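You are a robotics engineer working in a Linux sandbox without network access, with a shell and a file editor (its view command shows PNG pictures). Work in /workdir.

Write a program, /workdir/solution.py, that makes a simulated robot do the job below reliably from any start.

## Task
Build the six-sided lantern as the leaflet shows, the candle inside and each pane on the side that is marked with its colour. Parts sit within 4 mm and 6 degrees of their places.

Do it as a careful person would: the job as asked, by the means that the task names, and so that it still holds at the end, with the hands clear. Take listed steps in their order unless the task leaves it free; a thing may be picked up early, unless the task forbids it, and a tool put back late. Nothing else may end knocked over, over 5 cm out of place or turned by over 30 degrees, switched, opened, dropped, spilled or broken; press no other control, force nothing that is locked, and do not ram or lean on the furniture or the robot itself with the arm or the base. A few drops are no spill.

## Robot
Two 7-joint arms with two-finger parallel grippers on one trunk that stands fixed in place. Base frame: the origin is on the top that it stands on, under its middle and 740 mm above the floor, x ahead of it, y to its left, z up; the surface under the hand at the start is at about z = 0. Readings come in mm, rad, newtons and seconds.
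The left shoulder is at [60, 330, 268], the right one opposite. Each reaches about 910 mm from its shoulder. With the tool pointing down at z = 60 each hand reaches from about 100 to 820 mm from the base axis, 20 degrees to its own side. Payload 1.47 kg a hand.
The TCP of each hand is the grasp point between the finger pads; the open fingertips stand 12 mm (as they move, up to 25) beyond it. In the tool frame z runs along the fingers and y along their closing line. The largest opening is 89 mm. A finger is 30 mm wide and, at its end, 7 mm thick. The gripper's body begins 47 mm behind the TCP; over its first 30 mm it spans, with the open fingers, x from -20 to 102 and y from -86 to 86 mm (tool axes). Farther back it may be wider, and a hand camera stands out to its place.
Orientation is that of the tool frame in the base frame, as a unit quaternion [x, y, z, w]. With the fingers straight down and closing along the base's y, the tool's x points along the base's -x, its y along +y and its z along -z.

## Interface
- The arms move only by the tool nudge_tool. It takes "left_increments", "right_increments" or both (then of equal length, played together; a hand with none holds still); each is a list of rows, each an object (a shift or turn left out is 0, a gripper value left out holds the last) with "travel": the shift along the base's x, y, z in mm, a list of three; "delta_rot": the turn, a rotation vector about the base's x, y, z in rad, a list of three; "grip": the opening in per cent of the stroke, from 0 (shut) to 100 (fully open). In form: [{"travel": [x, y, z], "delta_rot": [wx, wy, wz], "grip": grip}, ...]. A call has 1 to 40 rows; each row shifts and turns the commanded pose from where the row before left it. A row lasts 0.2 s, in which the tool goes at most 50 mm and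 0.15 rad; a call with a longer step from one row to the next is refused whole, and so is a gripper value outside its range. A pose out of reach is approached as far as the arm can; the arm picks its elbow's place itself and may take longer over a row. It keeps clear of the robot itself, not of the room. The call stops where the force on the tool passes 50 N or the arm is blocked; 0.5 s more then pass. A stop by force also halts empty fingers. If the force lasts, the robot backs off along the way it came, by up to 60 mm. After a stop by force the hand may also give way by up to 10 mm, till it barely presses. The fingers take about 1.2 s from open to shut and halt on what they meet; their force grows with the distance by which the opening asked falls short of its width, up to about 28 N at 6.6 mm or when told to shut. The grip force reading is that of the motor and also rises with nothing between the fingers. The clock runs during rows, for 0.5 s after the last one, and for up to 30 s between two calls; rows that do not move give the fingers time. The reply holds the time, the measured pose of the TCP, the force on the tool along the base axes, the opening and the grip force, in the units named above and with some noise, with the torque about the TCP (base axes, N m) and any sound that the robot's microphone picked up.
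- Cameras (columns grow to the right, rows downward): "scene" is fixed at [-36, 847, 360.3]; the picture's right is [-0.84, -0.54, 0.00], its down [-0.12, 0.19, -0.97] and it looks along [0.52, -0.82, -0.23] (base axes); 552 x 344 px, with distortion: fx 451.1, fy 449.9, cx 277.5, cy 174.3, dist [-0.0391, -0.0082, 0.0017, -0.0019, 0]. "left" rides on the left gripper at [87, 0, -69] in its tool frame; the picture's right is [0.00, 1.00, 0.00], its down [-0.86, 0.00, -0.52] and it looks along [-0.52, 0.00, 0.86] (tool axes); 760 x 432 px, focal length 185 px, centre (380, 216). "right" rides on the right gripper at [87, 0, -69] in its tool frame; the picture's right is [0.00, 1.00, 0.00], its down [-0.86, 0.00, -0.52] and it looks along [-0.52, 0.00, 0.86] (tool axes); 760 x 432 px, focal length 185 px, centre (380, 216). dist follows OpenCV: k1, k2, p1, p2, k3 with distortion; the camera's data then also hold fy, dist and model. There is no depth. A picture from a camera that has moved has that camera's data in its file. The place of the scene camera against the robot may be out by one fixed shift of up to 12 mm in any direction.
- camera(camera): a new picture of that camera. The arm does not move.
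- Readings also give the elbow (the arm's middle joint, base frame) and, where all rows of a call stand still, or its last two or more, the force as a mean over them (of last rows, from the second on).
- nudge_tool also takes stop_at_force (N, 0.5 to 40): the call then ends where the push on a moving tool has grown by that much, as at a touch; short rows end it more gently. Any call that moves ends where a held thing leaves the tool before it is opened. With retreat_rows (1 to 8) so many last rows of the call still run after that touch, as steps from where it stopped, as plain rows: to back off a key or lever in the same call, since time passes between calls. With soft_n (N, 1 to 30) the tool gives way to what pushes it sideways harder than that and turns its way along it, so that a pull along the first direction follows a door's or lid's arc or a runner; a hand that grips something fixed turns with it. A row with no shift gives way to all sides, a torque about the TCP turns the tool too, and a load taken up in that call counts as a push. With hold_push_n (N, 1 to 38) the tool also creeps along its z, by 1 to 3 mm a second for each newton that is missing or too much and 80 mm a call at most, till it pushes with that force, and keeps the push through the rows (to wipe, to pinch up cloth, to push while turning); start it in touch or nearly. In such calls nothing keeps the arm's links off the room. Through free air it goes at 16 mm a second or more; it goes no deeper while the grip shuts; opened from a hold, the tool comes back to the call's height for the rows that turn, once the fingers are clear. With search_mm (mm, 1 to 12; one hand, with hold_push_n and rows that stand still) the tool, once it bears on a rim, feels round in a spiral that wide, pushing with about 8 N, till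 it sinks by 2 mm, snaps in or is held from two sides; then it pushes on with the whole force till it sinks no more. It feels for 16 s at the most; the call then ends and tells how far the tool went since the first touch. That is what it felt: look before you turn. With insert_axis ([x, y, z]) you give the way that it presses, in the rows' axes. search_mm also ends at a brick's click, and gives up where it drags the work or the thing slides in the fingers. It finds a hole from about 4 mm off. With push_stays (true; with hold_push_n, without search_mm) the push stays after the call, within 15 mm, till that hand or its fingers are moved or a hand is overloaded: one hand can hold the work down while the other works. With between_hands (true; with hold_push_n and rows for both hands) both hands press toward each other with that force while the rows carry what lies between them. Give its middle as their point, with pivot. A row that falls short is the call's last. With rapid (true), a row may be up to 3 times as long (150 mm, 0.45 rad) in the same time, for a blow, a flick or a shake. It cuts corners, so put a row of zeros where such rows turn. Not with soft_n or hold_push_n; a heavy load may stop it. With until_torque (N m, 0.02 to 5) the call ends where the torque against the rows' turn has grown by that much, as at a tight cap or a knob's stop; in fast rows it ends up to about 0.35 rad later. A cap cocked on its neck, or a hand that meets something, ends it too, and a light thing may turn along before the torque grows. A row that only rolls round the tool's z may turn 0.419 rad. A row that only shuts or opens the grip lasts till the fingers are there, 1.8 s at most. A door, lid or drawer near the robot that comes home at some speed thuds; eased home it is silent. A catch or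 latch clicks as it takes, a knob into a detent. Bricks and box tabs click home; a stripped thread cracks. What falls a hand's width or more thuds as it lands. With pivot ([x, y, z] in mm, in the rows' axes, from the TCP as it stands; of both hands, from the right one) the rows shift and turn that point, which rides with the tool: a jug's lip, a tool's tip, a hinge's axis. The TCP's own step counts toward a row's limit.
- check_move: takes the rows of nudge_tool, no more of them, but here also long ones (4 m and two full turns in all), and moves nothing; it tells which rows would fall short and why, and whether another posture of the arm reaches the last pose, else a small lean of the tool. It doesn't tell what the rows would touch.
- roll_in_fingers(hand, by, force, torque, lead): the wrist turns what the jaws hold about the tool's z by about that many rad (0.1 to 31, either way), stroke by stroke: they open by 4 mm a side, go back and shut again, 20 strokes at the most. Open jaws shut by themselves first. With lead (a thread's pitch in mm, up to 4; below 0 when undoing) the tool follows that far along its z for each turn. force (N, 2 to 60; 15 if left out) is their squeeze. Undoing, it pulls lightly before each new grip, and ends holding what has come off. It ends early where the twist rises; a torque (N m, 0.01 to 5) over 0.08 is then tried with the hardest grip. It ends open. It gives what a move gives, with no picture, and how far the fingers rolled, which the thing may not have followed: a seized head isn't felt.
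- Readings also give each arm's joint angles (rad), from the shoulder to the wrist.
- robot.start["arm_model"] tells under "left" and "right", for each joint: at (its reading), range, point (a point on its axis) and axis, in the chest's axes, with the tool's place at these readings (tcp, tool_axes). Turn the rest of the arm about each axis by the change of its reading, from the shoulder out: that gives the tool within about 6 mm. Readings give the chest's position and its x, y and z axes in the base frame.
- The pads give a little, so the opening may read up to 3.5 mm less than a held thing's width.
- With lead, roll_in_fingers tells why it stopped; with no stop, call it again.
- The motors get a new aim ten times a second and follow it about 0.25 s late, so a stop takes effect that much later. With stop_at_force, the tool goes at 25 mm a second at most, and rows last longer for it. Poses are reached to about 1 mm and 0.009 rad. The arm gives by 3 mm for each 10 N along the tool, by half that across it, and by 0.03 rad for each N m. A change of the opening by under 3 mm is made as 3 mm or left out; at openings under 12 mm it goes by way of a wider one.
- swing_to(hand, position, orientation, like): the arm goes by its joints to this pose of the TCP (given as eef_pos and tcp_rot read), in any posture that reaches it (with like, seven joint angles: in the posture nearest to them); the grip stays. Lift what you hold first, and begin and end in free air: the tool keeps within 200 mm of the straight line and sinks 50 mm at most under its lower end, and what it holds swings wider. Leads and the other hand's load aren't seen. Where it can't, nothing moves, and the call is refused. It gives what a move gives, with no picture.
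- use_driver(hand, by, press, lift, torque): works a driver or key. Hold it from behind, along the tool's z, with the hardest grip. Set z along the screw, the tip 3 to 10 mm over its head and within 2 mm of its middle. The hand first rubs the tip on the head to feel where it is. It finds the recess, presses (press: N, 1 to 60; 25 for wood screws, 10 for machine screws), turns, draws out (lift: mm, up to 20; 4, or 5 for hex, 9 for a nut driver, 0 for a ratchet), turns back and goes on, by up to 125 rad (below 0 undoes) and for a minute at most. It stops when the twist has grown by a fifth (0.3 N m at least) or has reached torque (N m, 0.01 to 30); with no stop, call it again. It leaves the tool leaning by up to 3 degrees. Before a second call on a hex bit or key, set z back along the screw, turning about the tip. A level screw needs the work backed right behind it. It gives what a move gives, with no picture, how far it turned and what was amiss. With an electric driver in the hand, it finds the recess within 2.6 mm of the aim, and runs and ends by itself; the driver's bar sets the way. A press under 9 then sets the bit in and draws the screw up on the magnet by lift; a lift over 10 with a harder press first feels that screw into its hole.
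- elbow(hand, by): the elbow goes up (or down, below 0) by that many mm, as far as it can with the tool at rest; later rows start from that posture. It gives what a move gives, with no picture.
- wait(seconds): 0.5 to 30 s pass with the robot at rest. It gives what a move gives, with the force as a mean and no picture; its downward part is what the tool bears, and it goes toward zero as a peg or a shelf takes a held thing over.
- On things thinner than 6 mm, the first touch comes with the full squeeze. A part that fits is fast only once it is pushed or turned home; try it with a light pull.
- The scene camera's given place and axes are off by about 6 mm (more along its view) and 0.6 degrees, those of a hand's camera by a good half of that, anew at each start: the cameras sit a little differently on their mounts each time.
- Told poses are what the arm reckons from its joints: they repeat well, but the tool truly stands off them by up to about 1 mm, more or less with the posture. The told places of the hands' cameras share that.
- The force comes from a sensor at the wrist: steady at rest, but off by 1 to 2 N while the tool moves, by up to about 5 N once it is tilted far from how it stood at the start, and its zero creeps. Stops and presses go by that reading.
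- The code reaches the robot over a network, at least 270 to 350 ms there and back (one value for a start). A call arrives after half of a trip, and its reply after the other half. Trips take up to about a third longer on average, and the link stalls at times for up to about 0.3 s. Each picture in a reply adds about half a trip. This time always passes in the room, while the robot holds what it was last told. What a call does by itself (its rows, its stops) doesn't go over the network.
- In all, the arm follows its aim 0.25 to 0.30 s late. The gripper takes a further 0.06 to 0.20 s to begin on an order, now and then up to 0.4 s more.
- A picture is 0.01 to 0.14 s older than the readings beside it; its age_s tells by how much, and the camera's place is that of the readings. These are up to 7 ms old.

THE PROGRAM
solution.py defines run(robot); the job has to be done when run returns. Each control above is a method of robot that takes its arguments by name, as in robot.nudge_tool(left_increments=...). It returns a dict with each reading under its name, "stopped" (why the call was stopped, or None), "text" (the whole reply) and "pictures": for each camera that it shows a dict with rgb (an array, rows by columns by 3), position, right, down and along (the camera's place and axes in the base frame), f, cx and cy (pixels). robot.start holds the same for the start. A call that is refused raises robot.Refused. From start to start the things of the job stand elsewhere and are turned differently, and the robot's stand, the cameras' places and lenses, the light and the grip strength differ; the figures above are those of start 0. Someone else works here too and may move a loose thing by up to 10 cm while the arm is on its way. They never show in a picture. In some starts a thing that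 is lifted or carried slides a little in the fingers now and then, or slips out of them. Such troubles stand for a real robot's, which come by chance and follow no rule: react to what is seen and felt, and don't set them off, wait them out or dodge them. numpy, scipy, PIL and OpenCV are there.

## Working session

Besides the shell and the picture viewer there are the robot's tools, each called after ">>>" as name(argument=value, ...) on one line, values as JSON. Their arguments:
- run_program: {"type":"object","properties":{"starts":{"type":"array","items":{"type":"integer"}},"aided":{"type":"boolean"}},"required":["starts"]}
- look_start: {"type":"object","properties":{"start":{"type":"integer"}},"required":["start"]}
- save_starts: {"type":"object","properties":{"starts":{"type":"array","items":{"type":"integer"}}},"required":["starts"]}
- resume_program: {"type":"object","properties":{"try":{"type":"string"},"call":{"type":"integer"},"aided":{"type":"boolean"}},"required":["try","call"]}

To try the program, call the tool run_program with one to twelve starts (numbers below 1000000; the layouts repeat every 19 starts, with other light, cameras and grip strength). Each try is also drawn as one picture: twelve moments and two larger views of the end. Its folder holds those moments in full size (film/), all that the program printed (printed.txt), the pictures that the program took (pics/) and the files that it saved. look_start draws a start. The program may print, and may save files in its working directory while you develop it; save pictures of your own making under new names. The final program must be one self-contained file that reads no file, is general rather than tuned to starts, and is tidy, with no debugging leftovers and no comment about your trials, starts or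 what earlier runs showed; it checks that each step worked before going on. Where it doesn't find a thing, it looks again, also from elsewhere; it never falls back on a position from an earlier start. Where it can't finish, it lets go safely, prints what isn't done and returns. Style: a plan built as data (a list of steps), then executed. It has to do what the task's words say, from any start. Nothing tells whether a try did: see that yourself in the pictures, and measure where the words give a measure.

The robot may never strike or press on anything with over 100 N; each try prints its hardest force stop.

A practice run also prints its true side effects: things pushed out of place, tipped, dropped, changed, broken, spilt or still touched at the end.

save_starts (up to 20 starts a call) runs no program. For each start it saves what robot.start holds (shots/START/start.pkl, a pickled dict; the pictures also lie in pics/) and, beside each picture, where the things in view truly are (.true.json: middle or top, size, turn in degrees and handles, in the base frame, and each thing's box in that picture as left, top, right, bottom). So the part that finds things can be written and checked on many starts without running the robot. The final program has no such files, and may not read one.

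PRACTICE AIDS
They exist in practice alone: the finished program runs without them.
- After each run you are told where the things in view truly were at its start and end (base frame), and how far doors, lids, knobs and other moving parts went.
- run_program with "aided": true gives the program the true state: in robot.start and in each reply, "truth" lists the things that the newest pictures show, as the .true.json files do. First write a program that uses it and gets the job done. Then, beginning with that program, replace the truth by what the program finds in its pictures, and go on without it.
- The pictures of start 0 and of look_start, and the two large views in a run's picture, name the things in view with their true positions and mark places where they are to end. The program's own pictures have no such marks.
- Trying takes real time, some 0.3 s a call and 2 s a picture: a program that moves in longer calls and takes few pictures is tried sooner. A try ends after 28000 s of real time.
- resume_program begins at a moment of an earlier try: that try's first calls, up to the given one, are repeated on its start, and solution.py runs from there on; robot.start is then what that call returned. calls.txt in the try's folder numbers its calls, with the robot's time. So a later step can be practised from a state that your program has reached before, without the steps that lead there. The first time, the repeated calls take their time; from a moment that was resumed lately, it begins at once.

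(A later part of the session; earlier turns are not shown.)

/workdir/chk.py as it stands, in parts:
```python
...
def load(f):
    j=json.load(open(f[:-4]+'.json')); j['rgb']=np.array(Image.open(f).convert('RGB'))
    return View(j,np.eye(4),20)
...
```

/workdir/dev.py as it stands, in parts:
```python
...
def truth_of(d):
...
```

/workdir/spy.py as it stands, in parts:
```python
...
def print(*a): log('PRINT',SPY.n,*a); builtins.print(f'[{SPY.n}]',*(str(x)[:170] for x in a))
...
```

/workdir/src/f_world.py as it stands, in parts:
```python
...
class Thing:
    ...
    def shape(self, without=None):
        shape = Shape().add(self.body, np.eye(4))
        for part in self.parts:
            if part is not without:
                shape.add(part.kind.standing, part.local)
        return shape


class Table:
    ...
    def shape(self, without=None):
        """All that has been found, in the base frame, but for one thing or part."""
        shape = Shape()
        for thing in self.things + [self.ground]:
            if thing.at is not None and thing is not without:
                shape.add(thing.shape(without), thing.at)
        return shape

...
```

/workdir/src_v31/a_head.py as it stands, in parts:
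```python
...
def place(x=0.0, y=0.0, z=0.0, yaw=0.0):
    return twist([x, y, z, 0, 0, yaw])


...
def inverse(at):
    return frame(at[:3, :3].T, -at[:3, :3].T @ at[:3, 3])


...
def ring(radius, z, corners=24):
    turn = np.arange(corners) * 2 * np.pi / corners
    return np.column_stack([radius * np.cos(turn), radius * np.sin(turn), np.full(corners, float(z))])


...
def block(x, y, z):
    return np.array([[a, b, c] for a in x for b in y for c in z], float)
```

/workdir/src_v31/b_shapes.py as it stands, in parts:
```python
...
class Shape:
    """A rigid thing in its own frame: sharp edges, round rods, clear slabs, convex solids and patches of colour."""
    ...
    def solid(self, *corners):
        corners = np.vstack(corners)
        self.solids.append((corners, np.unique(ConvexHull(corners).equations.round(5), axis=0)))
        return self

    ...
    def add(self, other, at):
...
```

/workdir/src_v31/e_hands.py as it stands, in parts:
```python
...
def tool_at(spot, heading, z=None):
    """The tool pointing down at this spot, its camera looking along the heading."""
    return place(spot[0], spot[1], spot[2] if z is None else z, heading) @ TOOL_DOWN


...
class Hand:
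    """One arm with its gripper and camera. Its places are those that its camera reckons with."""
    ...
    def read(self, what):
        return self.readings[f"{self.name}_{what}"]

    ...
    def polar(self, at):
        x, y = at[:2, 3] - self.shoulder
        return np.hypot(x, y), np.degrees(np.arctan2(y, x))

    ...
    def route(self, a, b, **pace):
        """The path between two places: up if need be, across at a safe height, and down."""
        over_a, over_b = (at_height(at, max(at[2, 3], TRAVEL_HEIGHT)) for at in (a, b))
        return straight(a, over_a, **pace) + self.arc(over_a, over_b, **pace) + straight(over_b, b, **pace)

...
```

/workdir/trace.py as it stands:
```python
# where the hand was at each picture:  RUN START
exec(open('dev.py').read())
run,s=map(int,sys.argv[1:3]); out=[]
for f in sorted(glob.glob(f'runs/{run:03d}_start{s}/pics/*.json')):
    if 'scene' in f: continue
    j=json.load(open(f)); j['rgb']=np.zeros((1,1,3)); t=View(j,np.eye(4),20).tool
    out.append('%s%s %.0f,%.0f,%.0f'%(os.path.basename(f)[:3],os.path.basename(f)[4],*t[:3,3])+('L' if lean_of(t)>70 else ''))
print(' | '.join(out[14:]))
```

>>> run_program(starts=[76,77,78,79,80,81,82,83,85,89])

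```text
start 76: the program ran to its end; ended at 928 s after 487 calls; force stops 0; side effects: none; picture: runs/040_start76/film.png
truly, at the start (base frame, mm): lantern plinth middle [448.0, 64.0, 11.0], turned -6.0 degrees; lantern post middle [193.0, 278.0, 70.0], turned -59.0 degrees; lantern post middle [222.0, 231.0, 70.0], turned -59.0 degrees; lantern post middle [250.0, 184.0, 70.0], turned -59.0 degrees; lantern post middle [245.0, 309.0, 70.0], turned -59.0 degrees; lantern post middle [273.0, 262.0, 70.0], turned -59.0 degrees; lantern post middle [302.0, 215.0, 70.0], turned -59.0 degrees; orange pane middle [415.0, -73.0, 62.0], turned -103.0 degrees; green pane middle [469.0, -86.0, 62.0], turned -103.0 degrees; blue pane middle [396.0, -155.0, 62.0], turned -103.0 degrees; orange pane middle [503.0, -181.0, 62.0], turned -103.0 degrees; green pane middle [518.0, -98.0, 62.0], turned -103.0 degrees; blue pane middle [449.0, -168.0, 62.0], turned -103.0 degrees; flameless votive middle [222.0, 70.0, 34.0], turned -107.0 degrees; lantern roof middle [539.0, 352.0, 51.0], turned 161.0 degrees; pane holder middle [457.0, -127.0, 12.0], turned -103.0 degrees
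truly, at the end (base frame, mm): lantern plinth middle [448.0, 64.0, 11.0], turned -6.0 degrees; lantern post middle [389.0, 70.0, 70.0], turned 174.0 degrees; lantern post middle [508.0, 59.0, 70.0], turned -6.0 degrees; lantern post middle [473.0, 10.0, 70.0], turned -66.0 degrees; lantern post middle [414.0, 15.0, 70.0], turned -126.0 degrees; lantern post middle [424.0, 119.0, 70.0], turned 115.0 degrees; lantern post middle [483.0, 113.0, 70.0], turned 54.0 degrees; green pane middle [454.0, 116.0, 76.0], turned 174.0 degrees; blue pane middle [407.0, 95.0, 76.0], turned -126.0 degrees; green pane middle [444.0, 12.0, 76.0], turned 175.0 degrees; blue pane middle [491.0, 35.0, 76.0], turned -125.0 degrees; lantern roof middle [448.0, 64.0, 173.0], turned 114.0 degrees; post holder middle [247.0, 247.0, 11.0], turned -59.0 degrees; pane holder middle [457.0, -127.0, 12.0], turned -103.0 degrees
blue pane: the right arm did not get there (stopped in row 5 (right hand): the held thing left the tool; the commanded pose is now the measured one)
The lantern is built.

start 77: the program ran to its end; ended at 847 s after 439 calls; force stops 0; side effects: none; picture: runs/040_start77/film.png
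truly, at the start (base frame, mm): lantern plinth middle [226.0, 97.0, 11.0], turned 67.0 degrees; lantern post middle [212.0, 414.0, 70.0], turned -92.0 degrees; lantern post middle [210.0, 359.0, 70.0], turned -92.0 degrees; lantern post middle [208.0, 304.0, 70.0], turned -92.0 degrees; lantern post middle [272.0, 411.0, 70.0], turned -92.0 degrees; lantern post middle [270.0, 356.0, 70.0], turned -92.0 degrees; lantern post middle [268.0, 301.0, 70.0], turned -92.0 degrees; orange pane middle [314.0, -153.0, 62.0], turned -62.0 degrees; green pane middle [363.0, -127.0, 62.0], turned -62.0 degrees; blue pane middle [353.0, -227.0, 62.0], turned -62.0 degrees; orange pane middle [450.0, -176.0, 62.0], turned -62.0 degrees; green pane middle [408.0, -103.0, 62.0], turned -62.0 degrees; blue pane middle [402.0, -202.0, 62.0], turned -62.0 degrees; flameless votive middle [359.0, 79.0, 34.0], turned -90.0 degrees; lantern roof middle [426.0, 453.0, 51.0], turned 74.0 degrees; pane holder middle [381.0, -165.0, 12.0], turned -62.0 degrees
truly, at the end (base frame, mm): lantern plinth middle [226.0, 97.0, 11.0], turned 67.0 degrees; lantern post middle [190.0, 145.0, 70.0], turned 128.0 degrees; lantern post middle [203.0, 42.0, 70.0], turned -114.0 degrees; lantern post middle [167.0, 90.0, 70.0], turned -172.0 degrees; lantern post middle [263.0, 49.0, 70.0], turned -53.0 degrees; lantern post middle [285.0, 105.0, 70.0], turned 7.0 degrees; lantern post middle [249.0, 153.0, 70.0], turned 67.0 degrees; orange pane middle [233.0, 45.0, 76.0], turned -173.0 degrees; green pane middle [274.0, 77.0, 76.0], turned -112.0 degrees; blue pane middle [267.0, 129.0, 76.0], turned 127.0 degrees; orange pane middle [220.0, 149.0, 76.0], turned 7.0 degrees; green pane middle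 [178.0, 118.0, 76.0], turned -113.0 degrees; lantern roof middle [227.0, 97.0, 173.0], turned 7.0 degrees; pane holder middle [380.0, -165.0, 12.0], turned -62.0 degrees; post holder middle [240.0, 358.0, 11.0], turned -92.0 degrees; leaflet middle [597.0, -19.0, 133.0], turned -90.0 degrees
The lantern is built.

start 78: the program ran to its end; ended at 959 s after 510 calls; force stops 0; side effects: none; picture: runs/040_start78/film.png
truly, at the start (base frame, mm): lantern plinth middle [276.0, 156.0, 11.0], turned 23.0 degrees; lantern post middle [235.0, 421.0, 70.0], turned -90.0 degrees; lantern post middle [235.0, 366.0, 70.0], turned -90.0 degrees; lantern post middle [234.0, 311.0, 70.0], turned -90.0 degrees; lantern post middle [295.0, 421.0, 70.0], turned -90.0 degrees; lantern post middle [295.0, 366.0, 70.0], turned -90.0 degrees; lantern post middle [294.0, 311.0, 70.0], turned -90.0 degrees; orange pane middle [238.0, -1.0, 62.0], turned -100.0 degrees; green pane middle [293.0, -10.0, 62.0], turned -100.0 degrees; blue pane middle [224.0, -84.0, 62.0], turned -100.0 degrees; orange pane middle [333.0, -102.0, 62.0], turned -100.0 degrees; green pane middle [343.0, -19.0, 62.0], turned -100.0 degrees; blue pane middle [279.0, -93.0, 62.0], turned -100.0 degrees; flameless votive middle [419.0, 41.0, 34.0], turned 80.0 degrees; lantern roof middle [476.0, 462.0, 51.0], turned 178.0 degrees; leaflet middle [629.0, 100.0, 133.0], turned -90.0 degrees
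truly, at the end (base frame, mm): lantern plinth middle [276.0, 156.0, 11.0], turned 23.0 degrees; lantern post middle [228.0, 192.0, 70.0], turned 141.0 degrees; lantern post middle [268.0, 96.0, 70.0], turned -98.0 degrees; lantern post middle [220.0, 133.0, 70.0], turned -157.0 degrees; lantern post middle [324.0, 119.0, 70.0], turned -37.0 degrees; lantern post middle [331.0, 179.0, 70.0], turned 23.0 degrees; lantern post middle [284.0, 215.0, 70.0], turned 81.0 degrees; orange pane middle [308.0, 197.0, 76.0], turned -37.0 degrees; green pane middle [295.0, 108.0, 76.0], turned 23.0 degrees; blue pane middle [328.0, 150.0, 76.0], turned -98.0 degrees; orange pane middle [245.0, 115.0, 76.0], turned -38.0 degrees; green pane middle [256.0, 204.0, 76.0], turned 23.0 degrees; blue pane middle [224.0, 163.0, 76.0], turned -98.0 degrees; lantern roof middle [276.0, 155.0, 173.0], turned 142.0 degrees; post holder middle [264.0, 366.0, 11.0], turned -91.0 degrees; leaflet middle [629.0, 100.0, 133.0], turned -90.0 degrees
roof: the fingers did not get hold of it
The lantern is built.

start 79: the program ran to its end; ended at 953 s after 499 calls; force stops 0; side effects: none; picture: runs/040_start79/film.png
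truly, at the start (base frame, mm): lantern plinth middle [429.0, -2.0, 11.0], turned 180.0 degrees; lantern post middle [156.0, 172.0, 70.0], turned -62.0 degrees; lantern post middle [182.0, 123.0, 70.0], turned -62.0 degrees; lantern post middle [207.0, 74.0, 70.0], turned -62.0 degrees; lantern post middle [209.0, 200.0, 70.0], turned -62.0 degrees; lantern post middle [235.0, 151.0, 70.0], turned -62.0 degrees; lantern post middle [260.0, 102.0, 70.0], turned -62.0 degrees; orange pane middle [359.0, -189.0, 62.0], turned -123.0 degrees; green pane middle [406.0, -219.0, 62.0], turned -123.0 degrees; blue pane middle [314.0, -260.0, 62.0], turned -123.0 degrees; orange pane middle [406.0, -319.0, 62.0], turned -123.0 degrees; green pane middle [449.0, -247.0, 62.0], turned -123.0 degrees; blue pane middle [360.0, -290.0, 62.0], turned -123.0 degrees; flameless votive middle [260.0, -4.0, 34.0], turned -114.0 degrees; lantern roof middle [457.0, 353.0, 51.0], turned -152.0 degrees; pane holder middle [381.0, -253.0, 12.0], turned -123.0 degrees
truly, at the end (base frame, mm): lantern plinth middle [429.0, -2.0, 11.0], turned 180.0 degrees; lantern post middle [399.0, -54.0, 70.0], turned -122.0 degrees; lantern post middle [459.0, -54.0, 70.0], turned -60.0 degrees; lantern post middle [460.0, 50.0, 70.0], turned 60.0 degrees; lantern post middle [369.0, -2.0, 70.0], turned 180.0 degrees; lantern post middle [400.0, 50.0, 70.0], turned 120.0 degrees; lantern post middle [489.0, -3.0, 70.0], turned -1.0 degrees; green pane middle [429.0, -54.0, 76.0], turned -180.0 degrees; blue pane middle [474.0, -28.0, 76.0], turned -121.0 degrees; green pane middle [430.0, 50.0, 76.0], turned 179.0 degrees; blue pane middle [385.0, 25.0, 76.0], turned -120.0 degrees; lantern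 roof middle [430.0, -3.0, 173.0], turned 180.0 degrees; pane holder middle [381.0, -253.0, 12.0], turned -123.0 degrees; post holder middle [208.0, 137.0, 11.0], turned -62.0 degrees; leaflet middle [658.0, -32.0, 133.0], turned -91.0 degrees
The lantern is built.

start 80: the program ran to its end; ended at 879 s after 474 calls; force stops 0; side effects: none; picture: runs/040_start80/film.png
truly, at the start (base frame, mm): lantern plinth middle [349.0, 17.0, 11.0], turned 174.0 degrees; lantern post middle [285.0, 320.0, 70.0], turned -90.0 degrees; lantern post middle [285.0, 265.0, 70.0], turned -90.0 degrees; lantern post middle [285.0, 210.0, 70.0], turned -90.0 degrees; lantern post middle [345.0, 320.0, 70.0], turned -90.0 degrees; lantern post middle [345.0, 265.0, 70.0], turned -90.0 degrees; lantern post middle [345.0, 210.0, 70.0], turned -90.0 degrees; orange pane middle [221.0, -142.0, 62.0], turned -101.0 degrees; green pane middle [275.0, -153.0, 62.0], turned -101.0 degrees; blue pane middle [205.0, -224.0, 62.0], turned -101.0 degrees; orange pane middle [313.0, -246.0, 62.0], turned -101.0 degrees; green pane middle [326.0, -163.0, 62.0], turned -101.0 degrees; blue pane middle [259.0, -235.0, 62.0], turned -101.0 degrees; flameless votive middle [202.0, 139.0, 34.0], turned -78.0 degrees; lantern roof middle [450.0, 224.0, 51.0], turned -92.0 degrees; pane holder middle [265.0, -194.0, 12.0], turned -101.0 degrees
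truly, at the end (base frame, mm): lantern plinth middle [349.0, 17.0, 11.0], turned 174.0 degrees; lantern post middle [289.0, 23.0, 70.0], turned 175.0 degrees; lantern post middle [325.0, 72.0, 70.0], turned 114.0 degrees; lantern post middle [314.0, -32.0, 70.0], turned -126.0 degrees; lantern post middle [385.0, 66.0, 70.0], turned 54.0 degrees; lantern post middle [409.0, 11.0, 70.0], turned -6.0 degrees; lantern post middle [374.0, -37.0, 70.0], turned -66.0 degrees; green pane middle [344.0, -34.0, 76.0], turned 175.0 degrees; blue pane middle [391.0, -13.0, 76.0], turned -126.0 degrees; green pane middle [355.0, 69.0, 76.0], turned 174.0 degrees; blue pane middle [307.0, 48.0, 76.0], turned -126.0 degrees; lantern roof middle [350.0, 17.0, 173.0], turned -126.0 degrees; post holder middle [315.0, 265.0, 11.0], turned -90.0 degrees; pane holder middle [265.0, -194.0, 12.0], turned -101.0 degrees
The lantern is built.

start 81: the program ran to its end; ended at 849 s after 436 calls; force stops 0; side effects: none; picture: runs/040_start81/film.png
truly, at the start (base frame, mm): lantern plinth middle [319.0, 146.0, 11.0], turned 169.0 degrees; lantern post middle [209.0, 437.0, 70.0], turned -73.0 degrees; lantern post middle [225.0, 385.0, 70.0], turned -73.0 degrees; lantern post middle [241.0, 332.0, 70.0], turned -73.0 degrees; lantern post middle [266.0, 455.0, 70.0], turned -73.0 degrees; lantern post middle [283.0, 402.0, 70.0], turned -73.0 degrees; lantern post middle [299.0, 350.0, 70.0], turned -73.0 degrees; orange pane middle [353.0, -1.0, 62.0], turned -109.0 degrees; green pane middle [404.0, -19.0, 62.0], turned -109.0 degrees; blue pane middle [325.0, -80.0, 62.0], turned -109.0 degrees; orange pane middle [429.0, -117.0, 62.0], turned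 -109.0 degrees; green pane middle [453.0, -36.0, 62.0], turned -109.0 degrees; blue pane middle [377.0, -98.0, 62.0], turned -109.0 degrees; flameless votive middle [139.0, 134.0, 34.0], turned -145.0 degrees; lantern roof middle [451.0, 418.0, 51.0], turned 23.0 degrees; leaflet middle [609.0, 45.0, 133.0], turned -93.0 degrees
truly, at the end (base frame, mm): lantern plinth middle [320.0, 146.0, 11.0], turned 169.0 degrees; lantern post middle [339.0, 89.0, 70.0], turned -71.0 degrees; lantern post middle [280.0, 100.0, 70.0], turned -131.0 degrees; lantern post middle [260.0, 157.0, 70.0], turned 169.0 degrees; lantern post middle [378.0, 135.0, 70.0], turned -9.0 degrees; lantern post middle [300.0, 203.0, 70.0], turned 109.0 degrees; lantern post middle [358.0, 191.0, 70.0], turned 49.0 degrees; green pane middle [309.0, 95.0, 76.0], turned -11.0 degrees; blue pane middle [359.0, 112.0, 76.0], turned -131.0 degrees; green pane middle [329.0, 197.0, 76.0], turned -11.0 degrees; blue pane middle [280.0, 180.0, 76.0], turned -130.0 degrees; lantern roof middle [320.0, 145.0, 173.0], turned -11.0 degrees; post holder middle [254.0, 393.0, 11.0], turned -73.0 degrees; leaflet middle [609.0, 45.0, 133.0], turned -93.0 degrees; pane holder middle [389.0, -58.0, 12.0], turned -109.0 degrees
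The lantern is built.

start 82: the program ran to its end; ended at 1168 s after 569 calls; force stops 0; side effects: none; picture: runs/040_start82/film.png
truly, at the start (base frame, mm): lantern plinth middle [409.0, -71.0, 11.0], turned 174.0 degrees; lantern post middle [284.0, 264.0, 70.0], turned -82.0 degrees; lantern post middle [292.0, 210.0, 70.0], turned -82.0 degrees; lantern post middle [301.0, 156.0, 70.0], turned -82.0 degrees; lantern post middle [344.0, 273.0, 70.0], turned -82.0 degrees; lantern post middle [352.0, 219.0, 70.0], turned -82.0 degrees; lantern post middle [360.0, 164.0, 70.0], turned -82.0 degrees; orange pane middle [265.0, -212.0, 62.0], turned -113.0 degrees; green pane middle [316.0, -233.0, 62.0], turned -113.0 degrees; blue pane middle [232.0, -289.0, 62.0], turned -113.0 degrees; orange pane middle [333.0, -332.0, 62.0], turned -113.0 degrees; green pane middle [363.0, -254.0, 62.0], turned -113.0 degrees; blue pane middle [283.0, -311.0, 62.0], turned -113.0 degrees; flameless votive middle [118.0, 237.0, 34.0], turned 164.0 degrees; lantern roof middle [567.0, 307.0, 51.0], turned -74.0 degrees; pane holder middle [297.0, -271.0, 12.0], turned -113.0 degrees
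truly, at the end (base frame, mm): lantern plinth middle [409.0, -71.0, 11.0], turned 174.0 degrees; lantern post middle [349.0, -65.0, 70.0], turned 174.0 degrees; lantern post middle [384.0, -17.0, 70.0], turned 114.0 degrees; lantern post middle [433.0, -127.0, 70.0], turned -66.0 degrees; lantern post middle [373.0, -120.0, 70.0], turned -126.0 degrees; lantern post middle [468.0, -78.0, 70.0], turned -7.0 degrees; orange pane middle [361.0, -92.0, 76.0], turned -66.0 degrees; green pane middle [403.0, -123.0, 76.0], turned 173.0 degrees; blue pane middle [450.0, -103.0, 76.0], turned -126.0 degrees; blue pane middle [366.0, -41.0, 76.0], turned -127.0 degrees; lantern roof middle [408.0, -72.0, 173.0], turned -127.0 degrees; pane holder middle [297.0, -271.0, 12.0], turned -113.0 degrees; post holder middle [322.0, 214.0, 11.0], turned -82.0 degrees; leaflet middle [649.0, -123.0, 133.0], turned -81.0 degrees
post: the left arm did not get there (stopped in row 5 (left hand): the held thing left the tool; the commanded pose is now the measured one)
The lantern is built.

start 83: the program ran to its end; ended at 857 s after 445 calls; force stops 0; side effects: none; picture: runs/040_start83/film.png
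truly, at the start (base frame, mm): lantern plinth middle [416.0, -73.0, 11.0], turned 37.0 degrees; lantern post middle [302.0, 247.0, 70.0], turned -107.0 degrees; lantern post middle [286.0, 195.0, 70.0], turned -107.0 degrees; lantern post middle [270.0, 142.0, 70.0], turned -107.0 degrees; lantern post middle [360.0, 230.0, 70.0], turned -107.0 degrees; lantern post middle [343.0, 177.0, 70.0], turned -107.0 degrees; lantern post middle [327.0, 124.0, 70.0], turned -107.0 degrees; orange pane middle [321.0, -291.0, 62.0], turned -62.0 degrees; green pane middle [370.0, -265.0, 62.0], turned -62.0 degrees; blue pane middle [361.0, -365.0, 62.0], turned -62.0 degrees; orange pane middle [458.0, -312.0, 62.0], turned -62.0 degrees; green pane middle [415.0, -240.0, 62.0], turned -62.0 degrees; blue pane middle [410.0, -338.0, 62.0], turned -62.0 degrees; flameless votive middle [249.0, 34.0, 34.0], turned 75.0 degrees; lantern roof middle [508.0, 258.0, 51.0], turned 140.0 degrees; pane holder middle [388.0, -302.0, 12.0], turned -62.0 degrees
truly, at the end (base frame, mm): lantern plinth middle [416.0, -73.0, 11.0], turned 37.0 degrees; lantern post middle [360.0, -50.0, 70.0], turned 157.0 degrees; lantern post middle [368.0, -110.0, 70.0], turned -144.0 degrees; lantern post middle [423.0, -133.0, 70.0], turned -82.0 degrees; lantern post middle [464.0, -37.0, 70.0], turned 37.0 degrees; lantern post middle [471.0, -96.0, 70.0], turned -24.0 degrees; orange pane middle [395.0, -122.0, 76.0], turned -23.0 degrees; green pane middle [447.0, -114.0, 76.0], turned 38.0 degrees; blue pane middle [364.0, -80.0, 76.0], turned 98.0 degrees; lantern roof middle [415.0, -74.0, 173.0], turned 97.0 degrees; pane holder middle [388.0, -303.0, 12.0], turned -62.0 degrees;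 post holder middle [315.0, 186.0, 11.0], turned -107.0 degrees; leaflet middle [653.0, -119.0, 133.0], turned -90.0 degrees
The lantern is built.

start 85: the program ran to its end; ended at 916 s after 491 calls; force stops 0; side effects: none; picture: runs/040_start85/film.png
truly, at the start (base frame, mm): lantern plinth middle [408.0, 75.0, 11.0], turned -164.0 degrees; lantern post middle [197.0, 290.0, 70.0], turned -88.0 degrees; lantern post middle [199.0, 235.0, 70.0], turned -88.0 degrees; lantern post middle [201.0, 180.0, 70.0], turned -88.0 degrees; lantern post middle [257.0, 292.0, 70.0], turned -88.0 degrees; lantern post middle [259.0, 237.0, 70.0], turned -88.0 degrees; lantern post middle [261.0, 183.0, 70.0], turned -88.0 degrees; orange pane middle [312.0, -177.0, 62.0], turned -78.0 degrees; green pane middle [366.0, -165.0, 62.0], turned -78.0 degrees; blue pane middle [330.0, -259.0, 62.0], turned -78.0 degrees; orange pane middle [438.0, -236.0, 62.0], turned -78.0 degrees; green pane middle [416.0, -154.0, 62.0], turned -78.0 degrees; blue pane middle [384.0, -247.0, 62.0], turned -78.0 degrees; flameless votive middle [307.0, -58.0, 34.0], turned 55.0 degrees; lantern roof middle [457.0, 312.0, 51.0], turned -81.0 degrees; pane holder middle [373.0, -207.0, 12.0], turned -78.0 degrees
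truly, at the end (base frame, mm): lantern plinth middle [408.0, 75.0, 11.0], turned -164.0 degrees; lantern post middle [350.0, 59.0, 70.0], turned -164.0 degrees; lantern post middle [393.0, 17.0, 70.0], turned -104.0 degrees; lantern post middle [451.0, 34.0, 70.0], turned -44.0 degrees; lantern post middle [365.0, 117.0, 70.0], turned 136.0 degrees; lantern post middle [423.0, 134.0, 70.0], turned 76.0 degrees; lantern post middle [466.0, 92.0, 70.0], turned 15.0 degrees; orange pane middle [372.0, 38.0, 76.0], turned -44.0 degrees; green pane middle [422.0, 26.0, 76.0], turned -165.0 degrees; blue pane middle [458.0, 63.0, 76.0], turned -103.0 degrees; orange pane middle [444.0, 113.0, 76.0], turned -44.0 degrees; green pane middle [394.0, 125.0, 76.0], turned -164.0 degrees; blue pane middle [358.0, 87.0, 76.0], turned -104.0 degrees; lantern roof middle [409.0, 75.0, 173.0], turned -104.0 degrees; pane holder middle [373.0, -207.0, 12.0], turned -78.0 degrees; post holder middle [229.0, 236.0, 11.0], turned -88.0 degrees
The lantern is built.

start 89: the program ran to its end; ended at 963 s after 504 calls; force stops 0; side effects: none; picture: runs/040_start89/film.png
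truly, at the start (base frame, mm): lantern plinth middle [367.0, 56.0, 11.0], turned 112.0 degrees; lantern post middle [108.0, 210.0, 70.0], turned -77.0 degrees; lantern post middle [121.0, 157.0, 70.0], turned -77.0 degrees; lantern post middle [133.0, 103.0, 70.0], turned -77.0 degrees; lantern post middle [166.0, 224.0, 70.0], turned -77.0 degrees; lantern post middle [179.0, 171.0, 70.0], turned -77.0 degrees; lantern post middle [192.0, 117.0, 70.0], turned -77.0 degrees; orange pane middle [317.0, -120.0, 62.0], turned -100.0 degrees; green pane middle [371.0, -130.0, 62.0], turned -100.0 degrees; blue pane middle [302.0, -203.0, 62.0], turned -100.0 degrees; orange pane middle [410.0, -223.0, 62.0], turned -100.0 degrees; green pane middle [422.0, -139.0, 62.0], turned -100.0 degrees; blue pane middle [356.0, -213.0, 62.0], turned -100.0 degrees; flameless votive middle [215.0, -73.0, 34.0], turned 22.0 degrees; lantern roof middle [448.0, 380.0, 51.0], turned -110.0 degrees; pane holder middle [362.0, -171.0, 12.0], turned -100.0 degrees
truly, at the end (base frame, mm): lantern plinth middle [367.0, 57.0, 11.0], turned 112.0 degrees; lantern post middle [389.0, 1.0, 70.0], turned -69.0 degrees; lantern post middle [426.0, 48.0, 70.0], turned -8.0 degrees; lantern post middle [345.0, 113.0, 70.0], turned 112.0 degrees; lantern post middle [330.0, 9.0, 70.0], turned -128.0 degrees; lantern post middle [308.0, 65.0, 70.0], turned 172.0 degrees; orange pane middle [408.0, 25.0, 76.0], turned -128.0 degrees; orange pane middle [327.0, 89.0, 76.0], turned -128.0 degrees; green pane middle [319.0, 37.0, 76.0], turned -68.0 degrees; blue pane middle [359.0, 5.0, 76.0], turned 172.0 degrees; lantern roof middle [367.0, 56.0, 173.0], turned 171.0 degrees; pane holder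 middle [362.0, -171.0, 12.0], turned -100.0 degrees; leaflet middle [589.0, -16.0, 133.0], turned -87.0 degrees
The lantern is built.
```

```bash
cd /workdir; cmp solution.py sol_v31.py && echo same; python3 trace.py 40 82 | cut -c1-2600; echo; python3 trace.py 40 78 | tail -c 420; grep -o '"name": "leaflet"[^}]*' -h shots/6/pics/*.true.json shots/6/*.true.json 2>/dev/null | head -2 | cut -c1-200
```

```text
same
046l 116,241,201 | 049l 118,238,92 | 063l 409,-71,280 | 068l 408,-69,73 | 081l 408,-69,111 | 087l 284,264,200 | 090l 284,265,165 | 107l 296,292,281 | 109l 253,274,280 | 111l 279,235,280 | 114r 459,-262,331 | 116l 449,180,330 | 118l 420,449,330 | 120r 448,-52,331 | 126l 238,148,104 | 128l 237,148,80 | 145l 395,419,280 | 147l 365,383,280 | 150l 405,360,280 | 152r 458,-262,330 | 154l 449,180,330 | 156l 420,449,331 | 158r 448,-51,330 | 163l 408,320,101 | 165l 408,320,75 | 179l 420,-40,249L | 182r 420,-197,440 | 184r 445,-74,440 | 186r 396,-75,440 | 191r 420,-60,375 | 193r 420,-61,350 | 205r 349,-64,279 | 209r 349,-65,138 | 216r 348,-64,175 | 223l 293,210,201 | 225l 292,210,165 | 233l 384,-16,280 | 237l 384,-15,138 | 244l 384,-16,175 | 251l 343,273,201 | 253l 343,273,165 | 261l 373,-119,280 | 265l 373,-120,139 | 274l 374,-119,175 | 280l 301,155,200 | 282l 300,157,165 | 295l 432,-124,280 | 299l 433,-126,138 | 305l 433,-125,175 | 311l 352,219,200 | 313l 351,219,165 | 323l 444,-21,280 | 327l 443,-21,138 | 333l 444,-21,175 | 338l 359,164,200 | 340l 359,166,164 | 348l 468,-76,280 | 352l 468,-77,137 | 363l 469,-77,174 | 369r 229,-289,200 | 371r 230,-288,148 | 384r 450,-101,280 | 388r 450,-103,231 | 396r 450,-102,172 | 402r 314,-234,200 | 404r 313,-233,148 | 416r 403,-123,280 | 420r 403,-124,232 | 433r 403,-124,172 | 438r 263,-212,200 | 440r 263,-212,148 | 452r 361,-93,279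 | 456r 359,-93,232 | 469r 359,-93,171 | 474r 280,-310,200 | 476r 280,-310,148 | 484r 366,-41,280 | 488r 366,-41,231 | 501r 367,-41,172 | 506r 365,-255,200 | 508r 363,-254,148 | 521r 413,-20,280 | 525r 413,-20,231 | 536r 414,-21,171 | 541r 331,-332,200 | 543r 330,-331,148 | 551r 455,-52,280 | 555r 456,-52,231 | 565r 456,-51,171 | 571l 567,307,200 | 574l 566,307,145 | 577l 566,308,280 | 581l 628,312,200 | 583l 629,312,145 | 590l 489,17,279 | 594l 420,55,310 | 595r 420,-90,250L | 599l 489,16,280 | 604l 420,55,309 | 605r 420,-90,250L | 609l 489,15,280 | 613l 409,-70,236 | 623l 409,-71,276

50L | 449l 257,203,280 | 453l 256,204,238 | 463l 257,204,178 | 468l 234,-1,200 | 470l 235,-1,149 | 480l 307,196,279 | 484l 306,197,235 | 488l 420,55,310 | 489r 420,-90,250L | 494l 307,195,280 | 498l 307,196,240 | 505l 307,195,179 | 510l 476,460,200 | 512l 476,461,145 | 524l 471,491,280 | 526l 447,452,280 | 528l 490,434,280 | 532l 464,394,201 | 534l 465,393,145 | 547l 329,263,280 | 551l 276,156,236 | 563l 276,154,277
```

View /workdir/runs/040_start82/film.png

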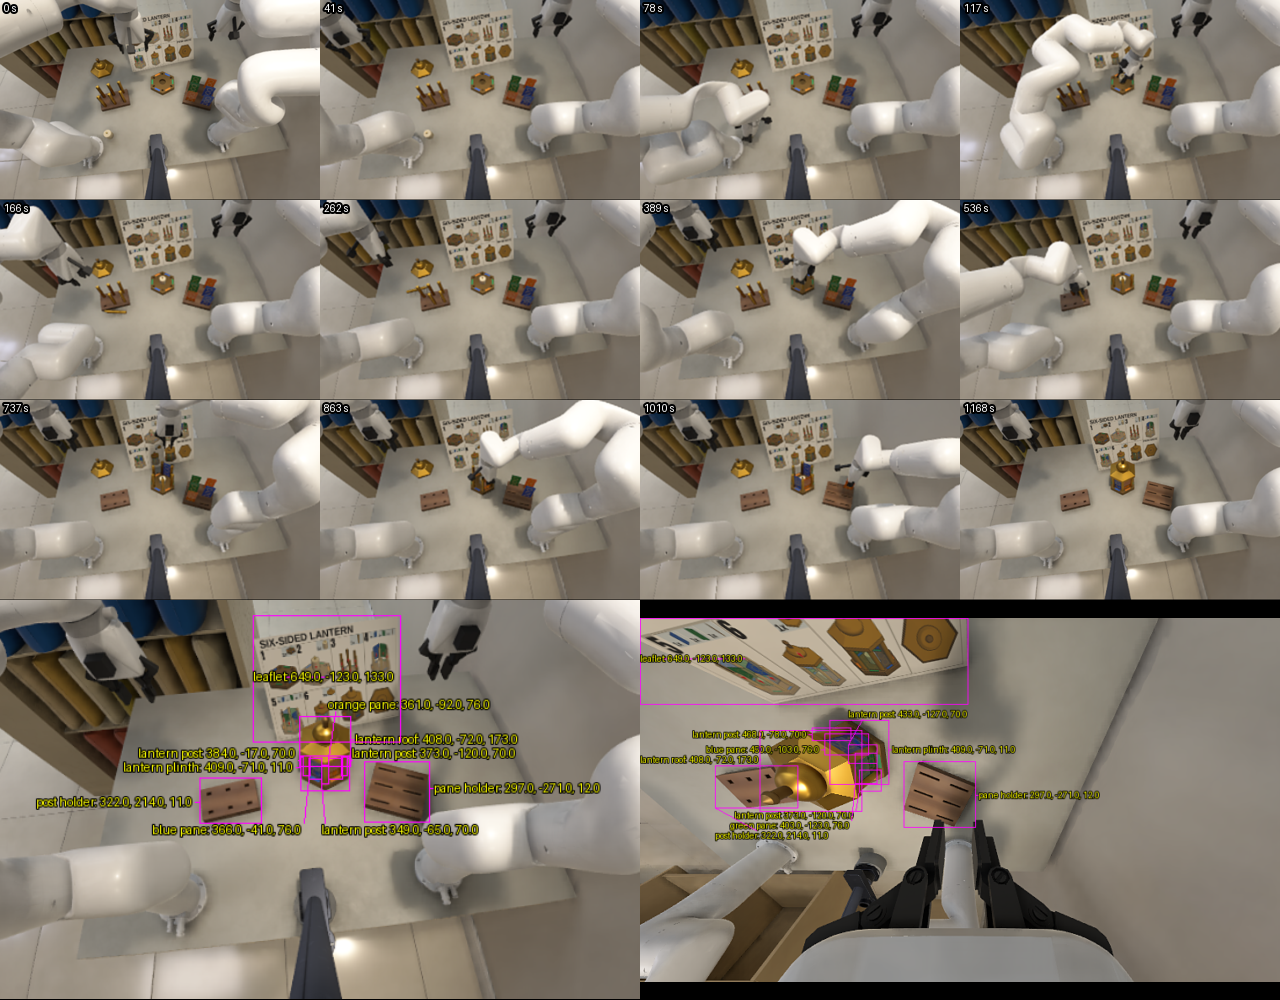

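```bash
cd /workdir; cat > /tmp/v3.py <<'EOF'
import cv2,glob,numpy as np
F=sorted(glob.glob('runs/040_start82/film/*.png')); a=cv2.imread(F[1]); h,w=a.shape[:2]; print(a.shape)
y0,y1,x0,x1=int(.10*h),int(.27*h),int(.41*w),int(.52*w)
t=a[y0:y1,x0:x1]
for f in F:
    r=cv2.matchTemplate(cv2.imread(f),t,cv2.TM_CCOEFF_NORMED); _,m,_,p=cv2.minMaxLoc(r); print(f.split('/')[-1],'shift px',p[0]-x0,p[1]-y0,'%.2f'%m)
top=np.hstack([cv2.resize(cv2.imread(f),(620,388)) for f in (F[1],F[-1])])
bot=np.hstack([cv2.resize(cv2.imread(glob.glob(f'runs/040_start78/pics/{n}_*.png')[0])[:,170:590],(413,425)) for n in (510,512,524)])
cv2.imwrite('v.png',np.vstack([top[:,:1239],bot]))
EOF
python3 /tmp/v3.py; sed -n 458,474p runs/040_start78/calls.txt | awk '{printf "%s:%s:%s ",$1,$2,$4}'
```

```text
(400, 640, 3)
00_0s.png shift px 33 -6 0.53
01_41s.png shift px 0 0 1.00
02_78s.png shift px 0 0 1.00
03_117s.png shift px 218 -40 0.50
04_166s.png shift px 0 0 1.00
05_262s.png shift px 0 0 1.00
06_389s.png shift px 0 0 0.62
07_536s.png shift px 0 0 1.00
08_737s.png shift px 0 0 0.68
09_863s.png shift px 0 0 0.83
10_1010s.png shift px 0 0 1.00
11_1168s.png shift px 13 -2 0.93
458:866.4:nudge_tool 459:866.8:camera 460:868.4:nudge_tool 461:871.2:nudge_tool 462:872.7:nudge_tool 463:874.1:nudge_tool 464:875.6:nudge_tool 465:877.2:nudge_tool 466:879.1:nudge_tool 467:881.1:nudge_tool 468:884.2:nudge_tool 469:887.2:swing_to 470:887.5:camera 471:890.7:swing_to 472:891.2:camera 473:894.4:swing_to 474:894.8:camera 
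```

View /workdir/v.png

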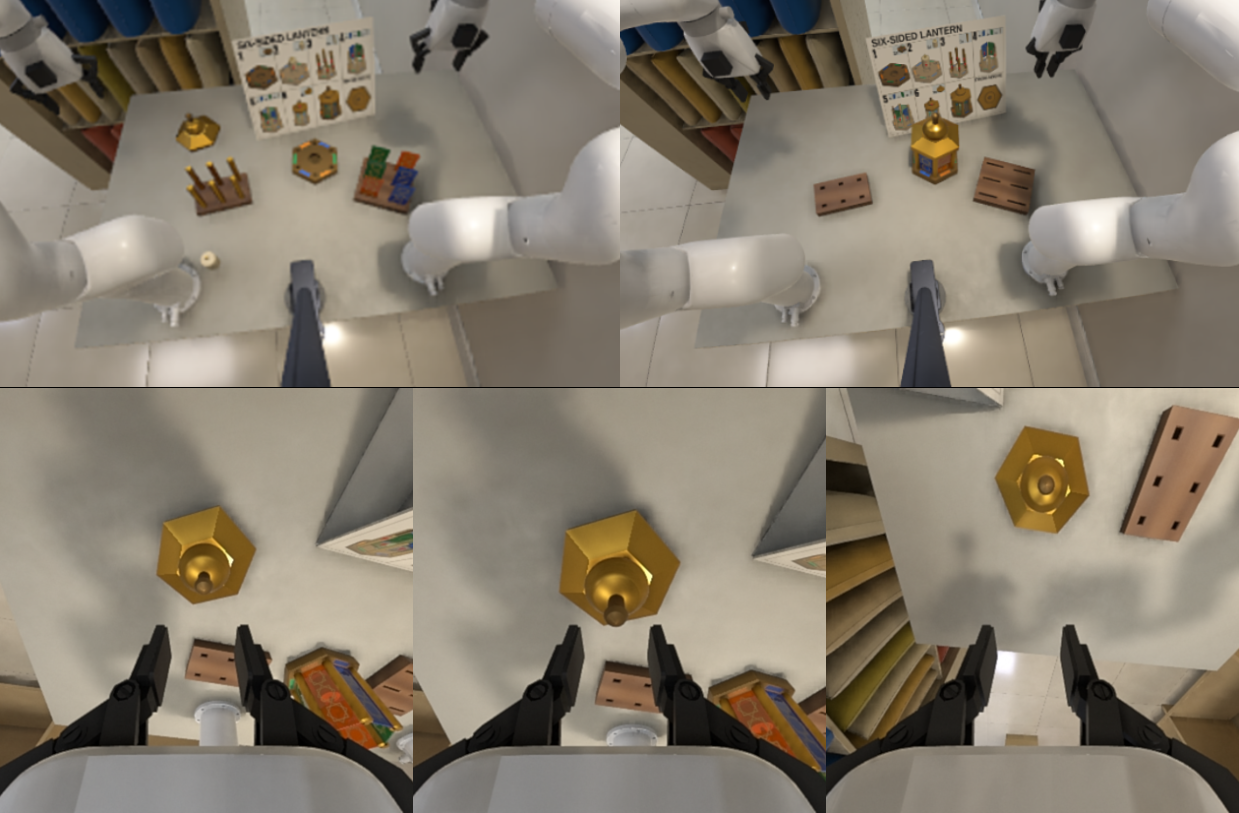

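```bash
cd /workdir; cat > t64.py <<'EOF'
# the carried roof against the true leaflet
exec(open('dev.py').read())
def leaflet(s):
    for d in sorted(glob.glob('runs/0[123]*_start*')):
        if int(d.split('start')[-1])%19==s:
            for f in sorted(glob.glob(d+'/p*.pkl'))[:12]:
                for t in pickle.load(open(f,'rb')).get('truth') or []:
                    if t['name']=='leaflet': return t,d
if not os.path.exists('/tmp/leaf.pkl'): pickle.dump({s:(leaflet(s)[0],truth_of(leaflet(s)[1])) for s in range(19)},open('/tmp/leaf.pkl','wb'))
L=pickle.load(open('/tmp/leaf.pkl','rb'))
print(L[6][0])
def wedge(t):
    w,d,h=t['size']; at=place(*t['centre'],t['yaw'])
    return Shape().add(Shape().solid(block([-w/2,w/2],[-d/2,d/2],[-h/2]),block([-w/2,w/2],[d/2-4,d/2],[h/2])),at)
rim=np.vstack([ring(76,0,18),ring(76,14,18),ring(34,45,8)])-[0,0,95]
def clearance(s,roof,H):
    hand=H[0]; plinth=L[s][1]['plinth']; W=wedge(L[s][0])
    a=tool_at(roof,hand.polar(place(*roof))[1]+180,280); goal=tool_at(plinth[:3,3],hand.polar(plinth)[1]+180,280)
    stand=place(*hand.shoulder,yaw=np.degrees(120/hand.polar(goal)[0]))@inverse(place(*hand.shoulder))@goal
    path=[a]+hand.route(a,stand,step=10)+hand.route(stand,goal,step=10)
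    return min(W.clearance(rim+p[:3,3]).min() for p in path),W.clearance(ring(76,7,18)+[*roof,0]).min()
class R: start=pickle.load(open('shots/0/start.pkl','rb'))
H=Hand(R,'left',dict(R.start)),Hand(R,'right',dict(R.start))
print('start 82 as it happened: %.0f mm'%clearance(6,[629,312],H)[0])
for s in range(19):
    r=L[s][1]['roof'][:2,3]; c=[clearance(s,r+100*place(yaw=b)[:2,0],H) for b in range(0,360,20)]
    print(s,'leaflet',L[s][0]['centre'][:2],L[s][0]['yaw'],'roof',r,'clear %.0f, moved 10 cm: %.0f'%(clearance(s,r,H)[0],min(a for a,b in c if b>5)))
EOF
python3 t64.py
```

```text
{'name': 'leaflet', 'centre': [644.0, -83.0, 133.0], 'size': [420.0, 193.0, 265.0], 'yaw': -81.0, 'tilt': 0, 'foot_top_z': [0.0, 265.0]}
start 82 as it happened: -2 mm
0 leaflet [666.0, -8.0] -90.0 roof [539. 352.] clear 76, moved 10 cm: 29
1 leaflet [597.0, -19.0] -90.0 roof [427. 453.] clear 123, moved 10 cm: 82
2 leaflet [629.0, 100.0] -90.0 roof [476. 462.] clear 102, moved 10 cm: 43
3 leaflet [658.0, -32.0] -91.0 roof [457. 353.] clear 96, moved 10 cm: 60
4 leaflet [662.0, -6.0] -91.0 roof [450. 224.] clear 143, moved 10 cm: 83
5 leaflet [609.0, 45.0] -93.0 roof [451. 418.] clear 116, moved 10 cm: 58
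6 leaflet [644.0, -83.0] -81.0 roof [567. 306.] clear 16, moved 10 cm: -16
7 leaflet [653.0, -119.0] -90.0 roof [508. 258.] clear 76, moved 10 cm: 33
8 leaflet [579.0, 100.0] -90.0 roof [428. 441.] clear 86, moved 10 cm: 32
9 leaflet [654.0, 9.0] -91.0 roof [457. 312.] clear 122, moved 10 cm: 58
10 leaflet [625.0, -124.0] -90.0 roof [415. 375.] clear 111, moved 10 cm: 90
11 leaflet [580.0, -199.0] -95.0 roof [535. 220.] clear 83, moved 10 cm: 35
12 leaflet [579.0, -77.0] -99.0 roof [593. 288.] clear 40, moved 10 cm: -5
13 leaflet [589.0, -16.0] -87.0 roof [448. 380.] clear 65, moved 10 cm: 31
14 leaflet [582.0, -48.0] -88.0 roof [532. 325.] clear 40, moved 10 cm: -7
15 leaflet [657.0, -35.0] -88.0 roof [520. 326.] clear 85, moved 10 cm: 29
16 leaflet [629.0, -50.0] -90.0 roof [506. 301.] clear 82, moved 10 cm: 28
17 leaflet [626.0, -17.0] -88.0 roof [493. 341.] clear 75, moved 10 cm: 27
18 leaflet [662.0, -41.0] -90.0 roof [582. 303.] clear 54, moved 10 cm: -1
```

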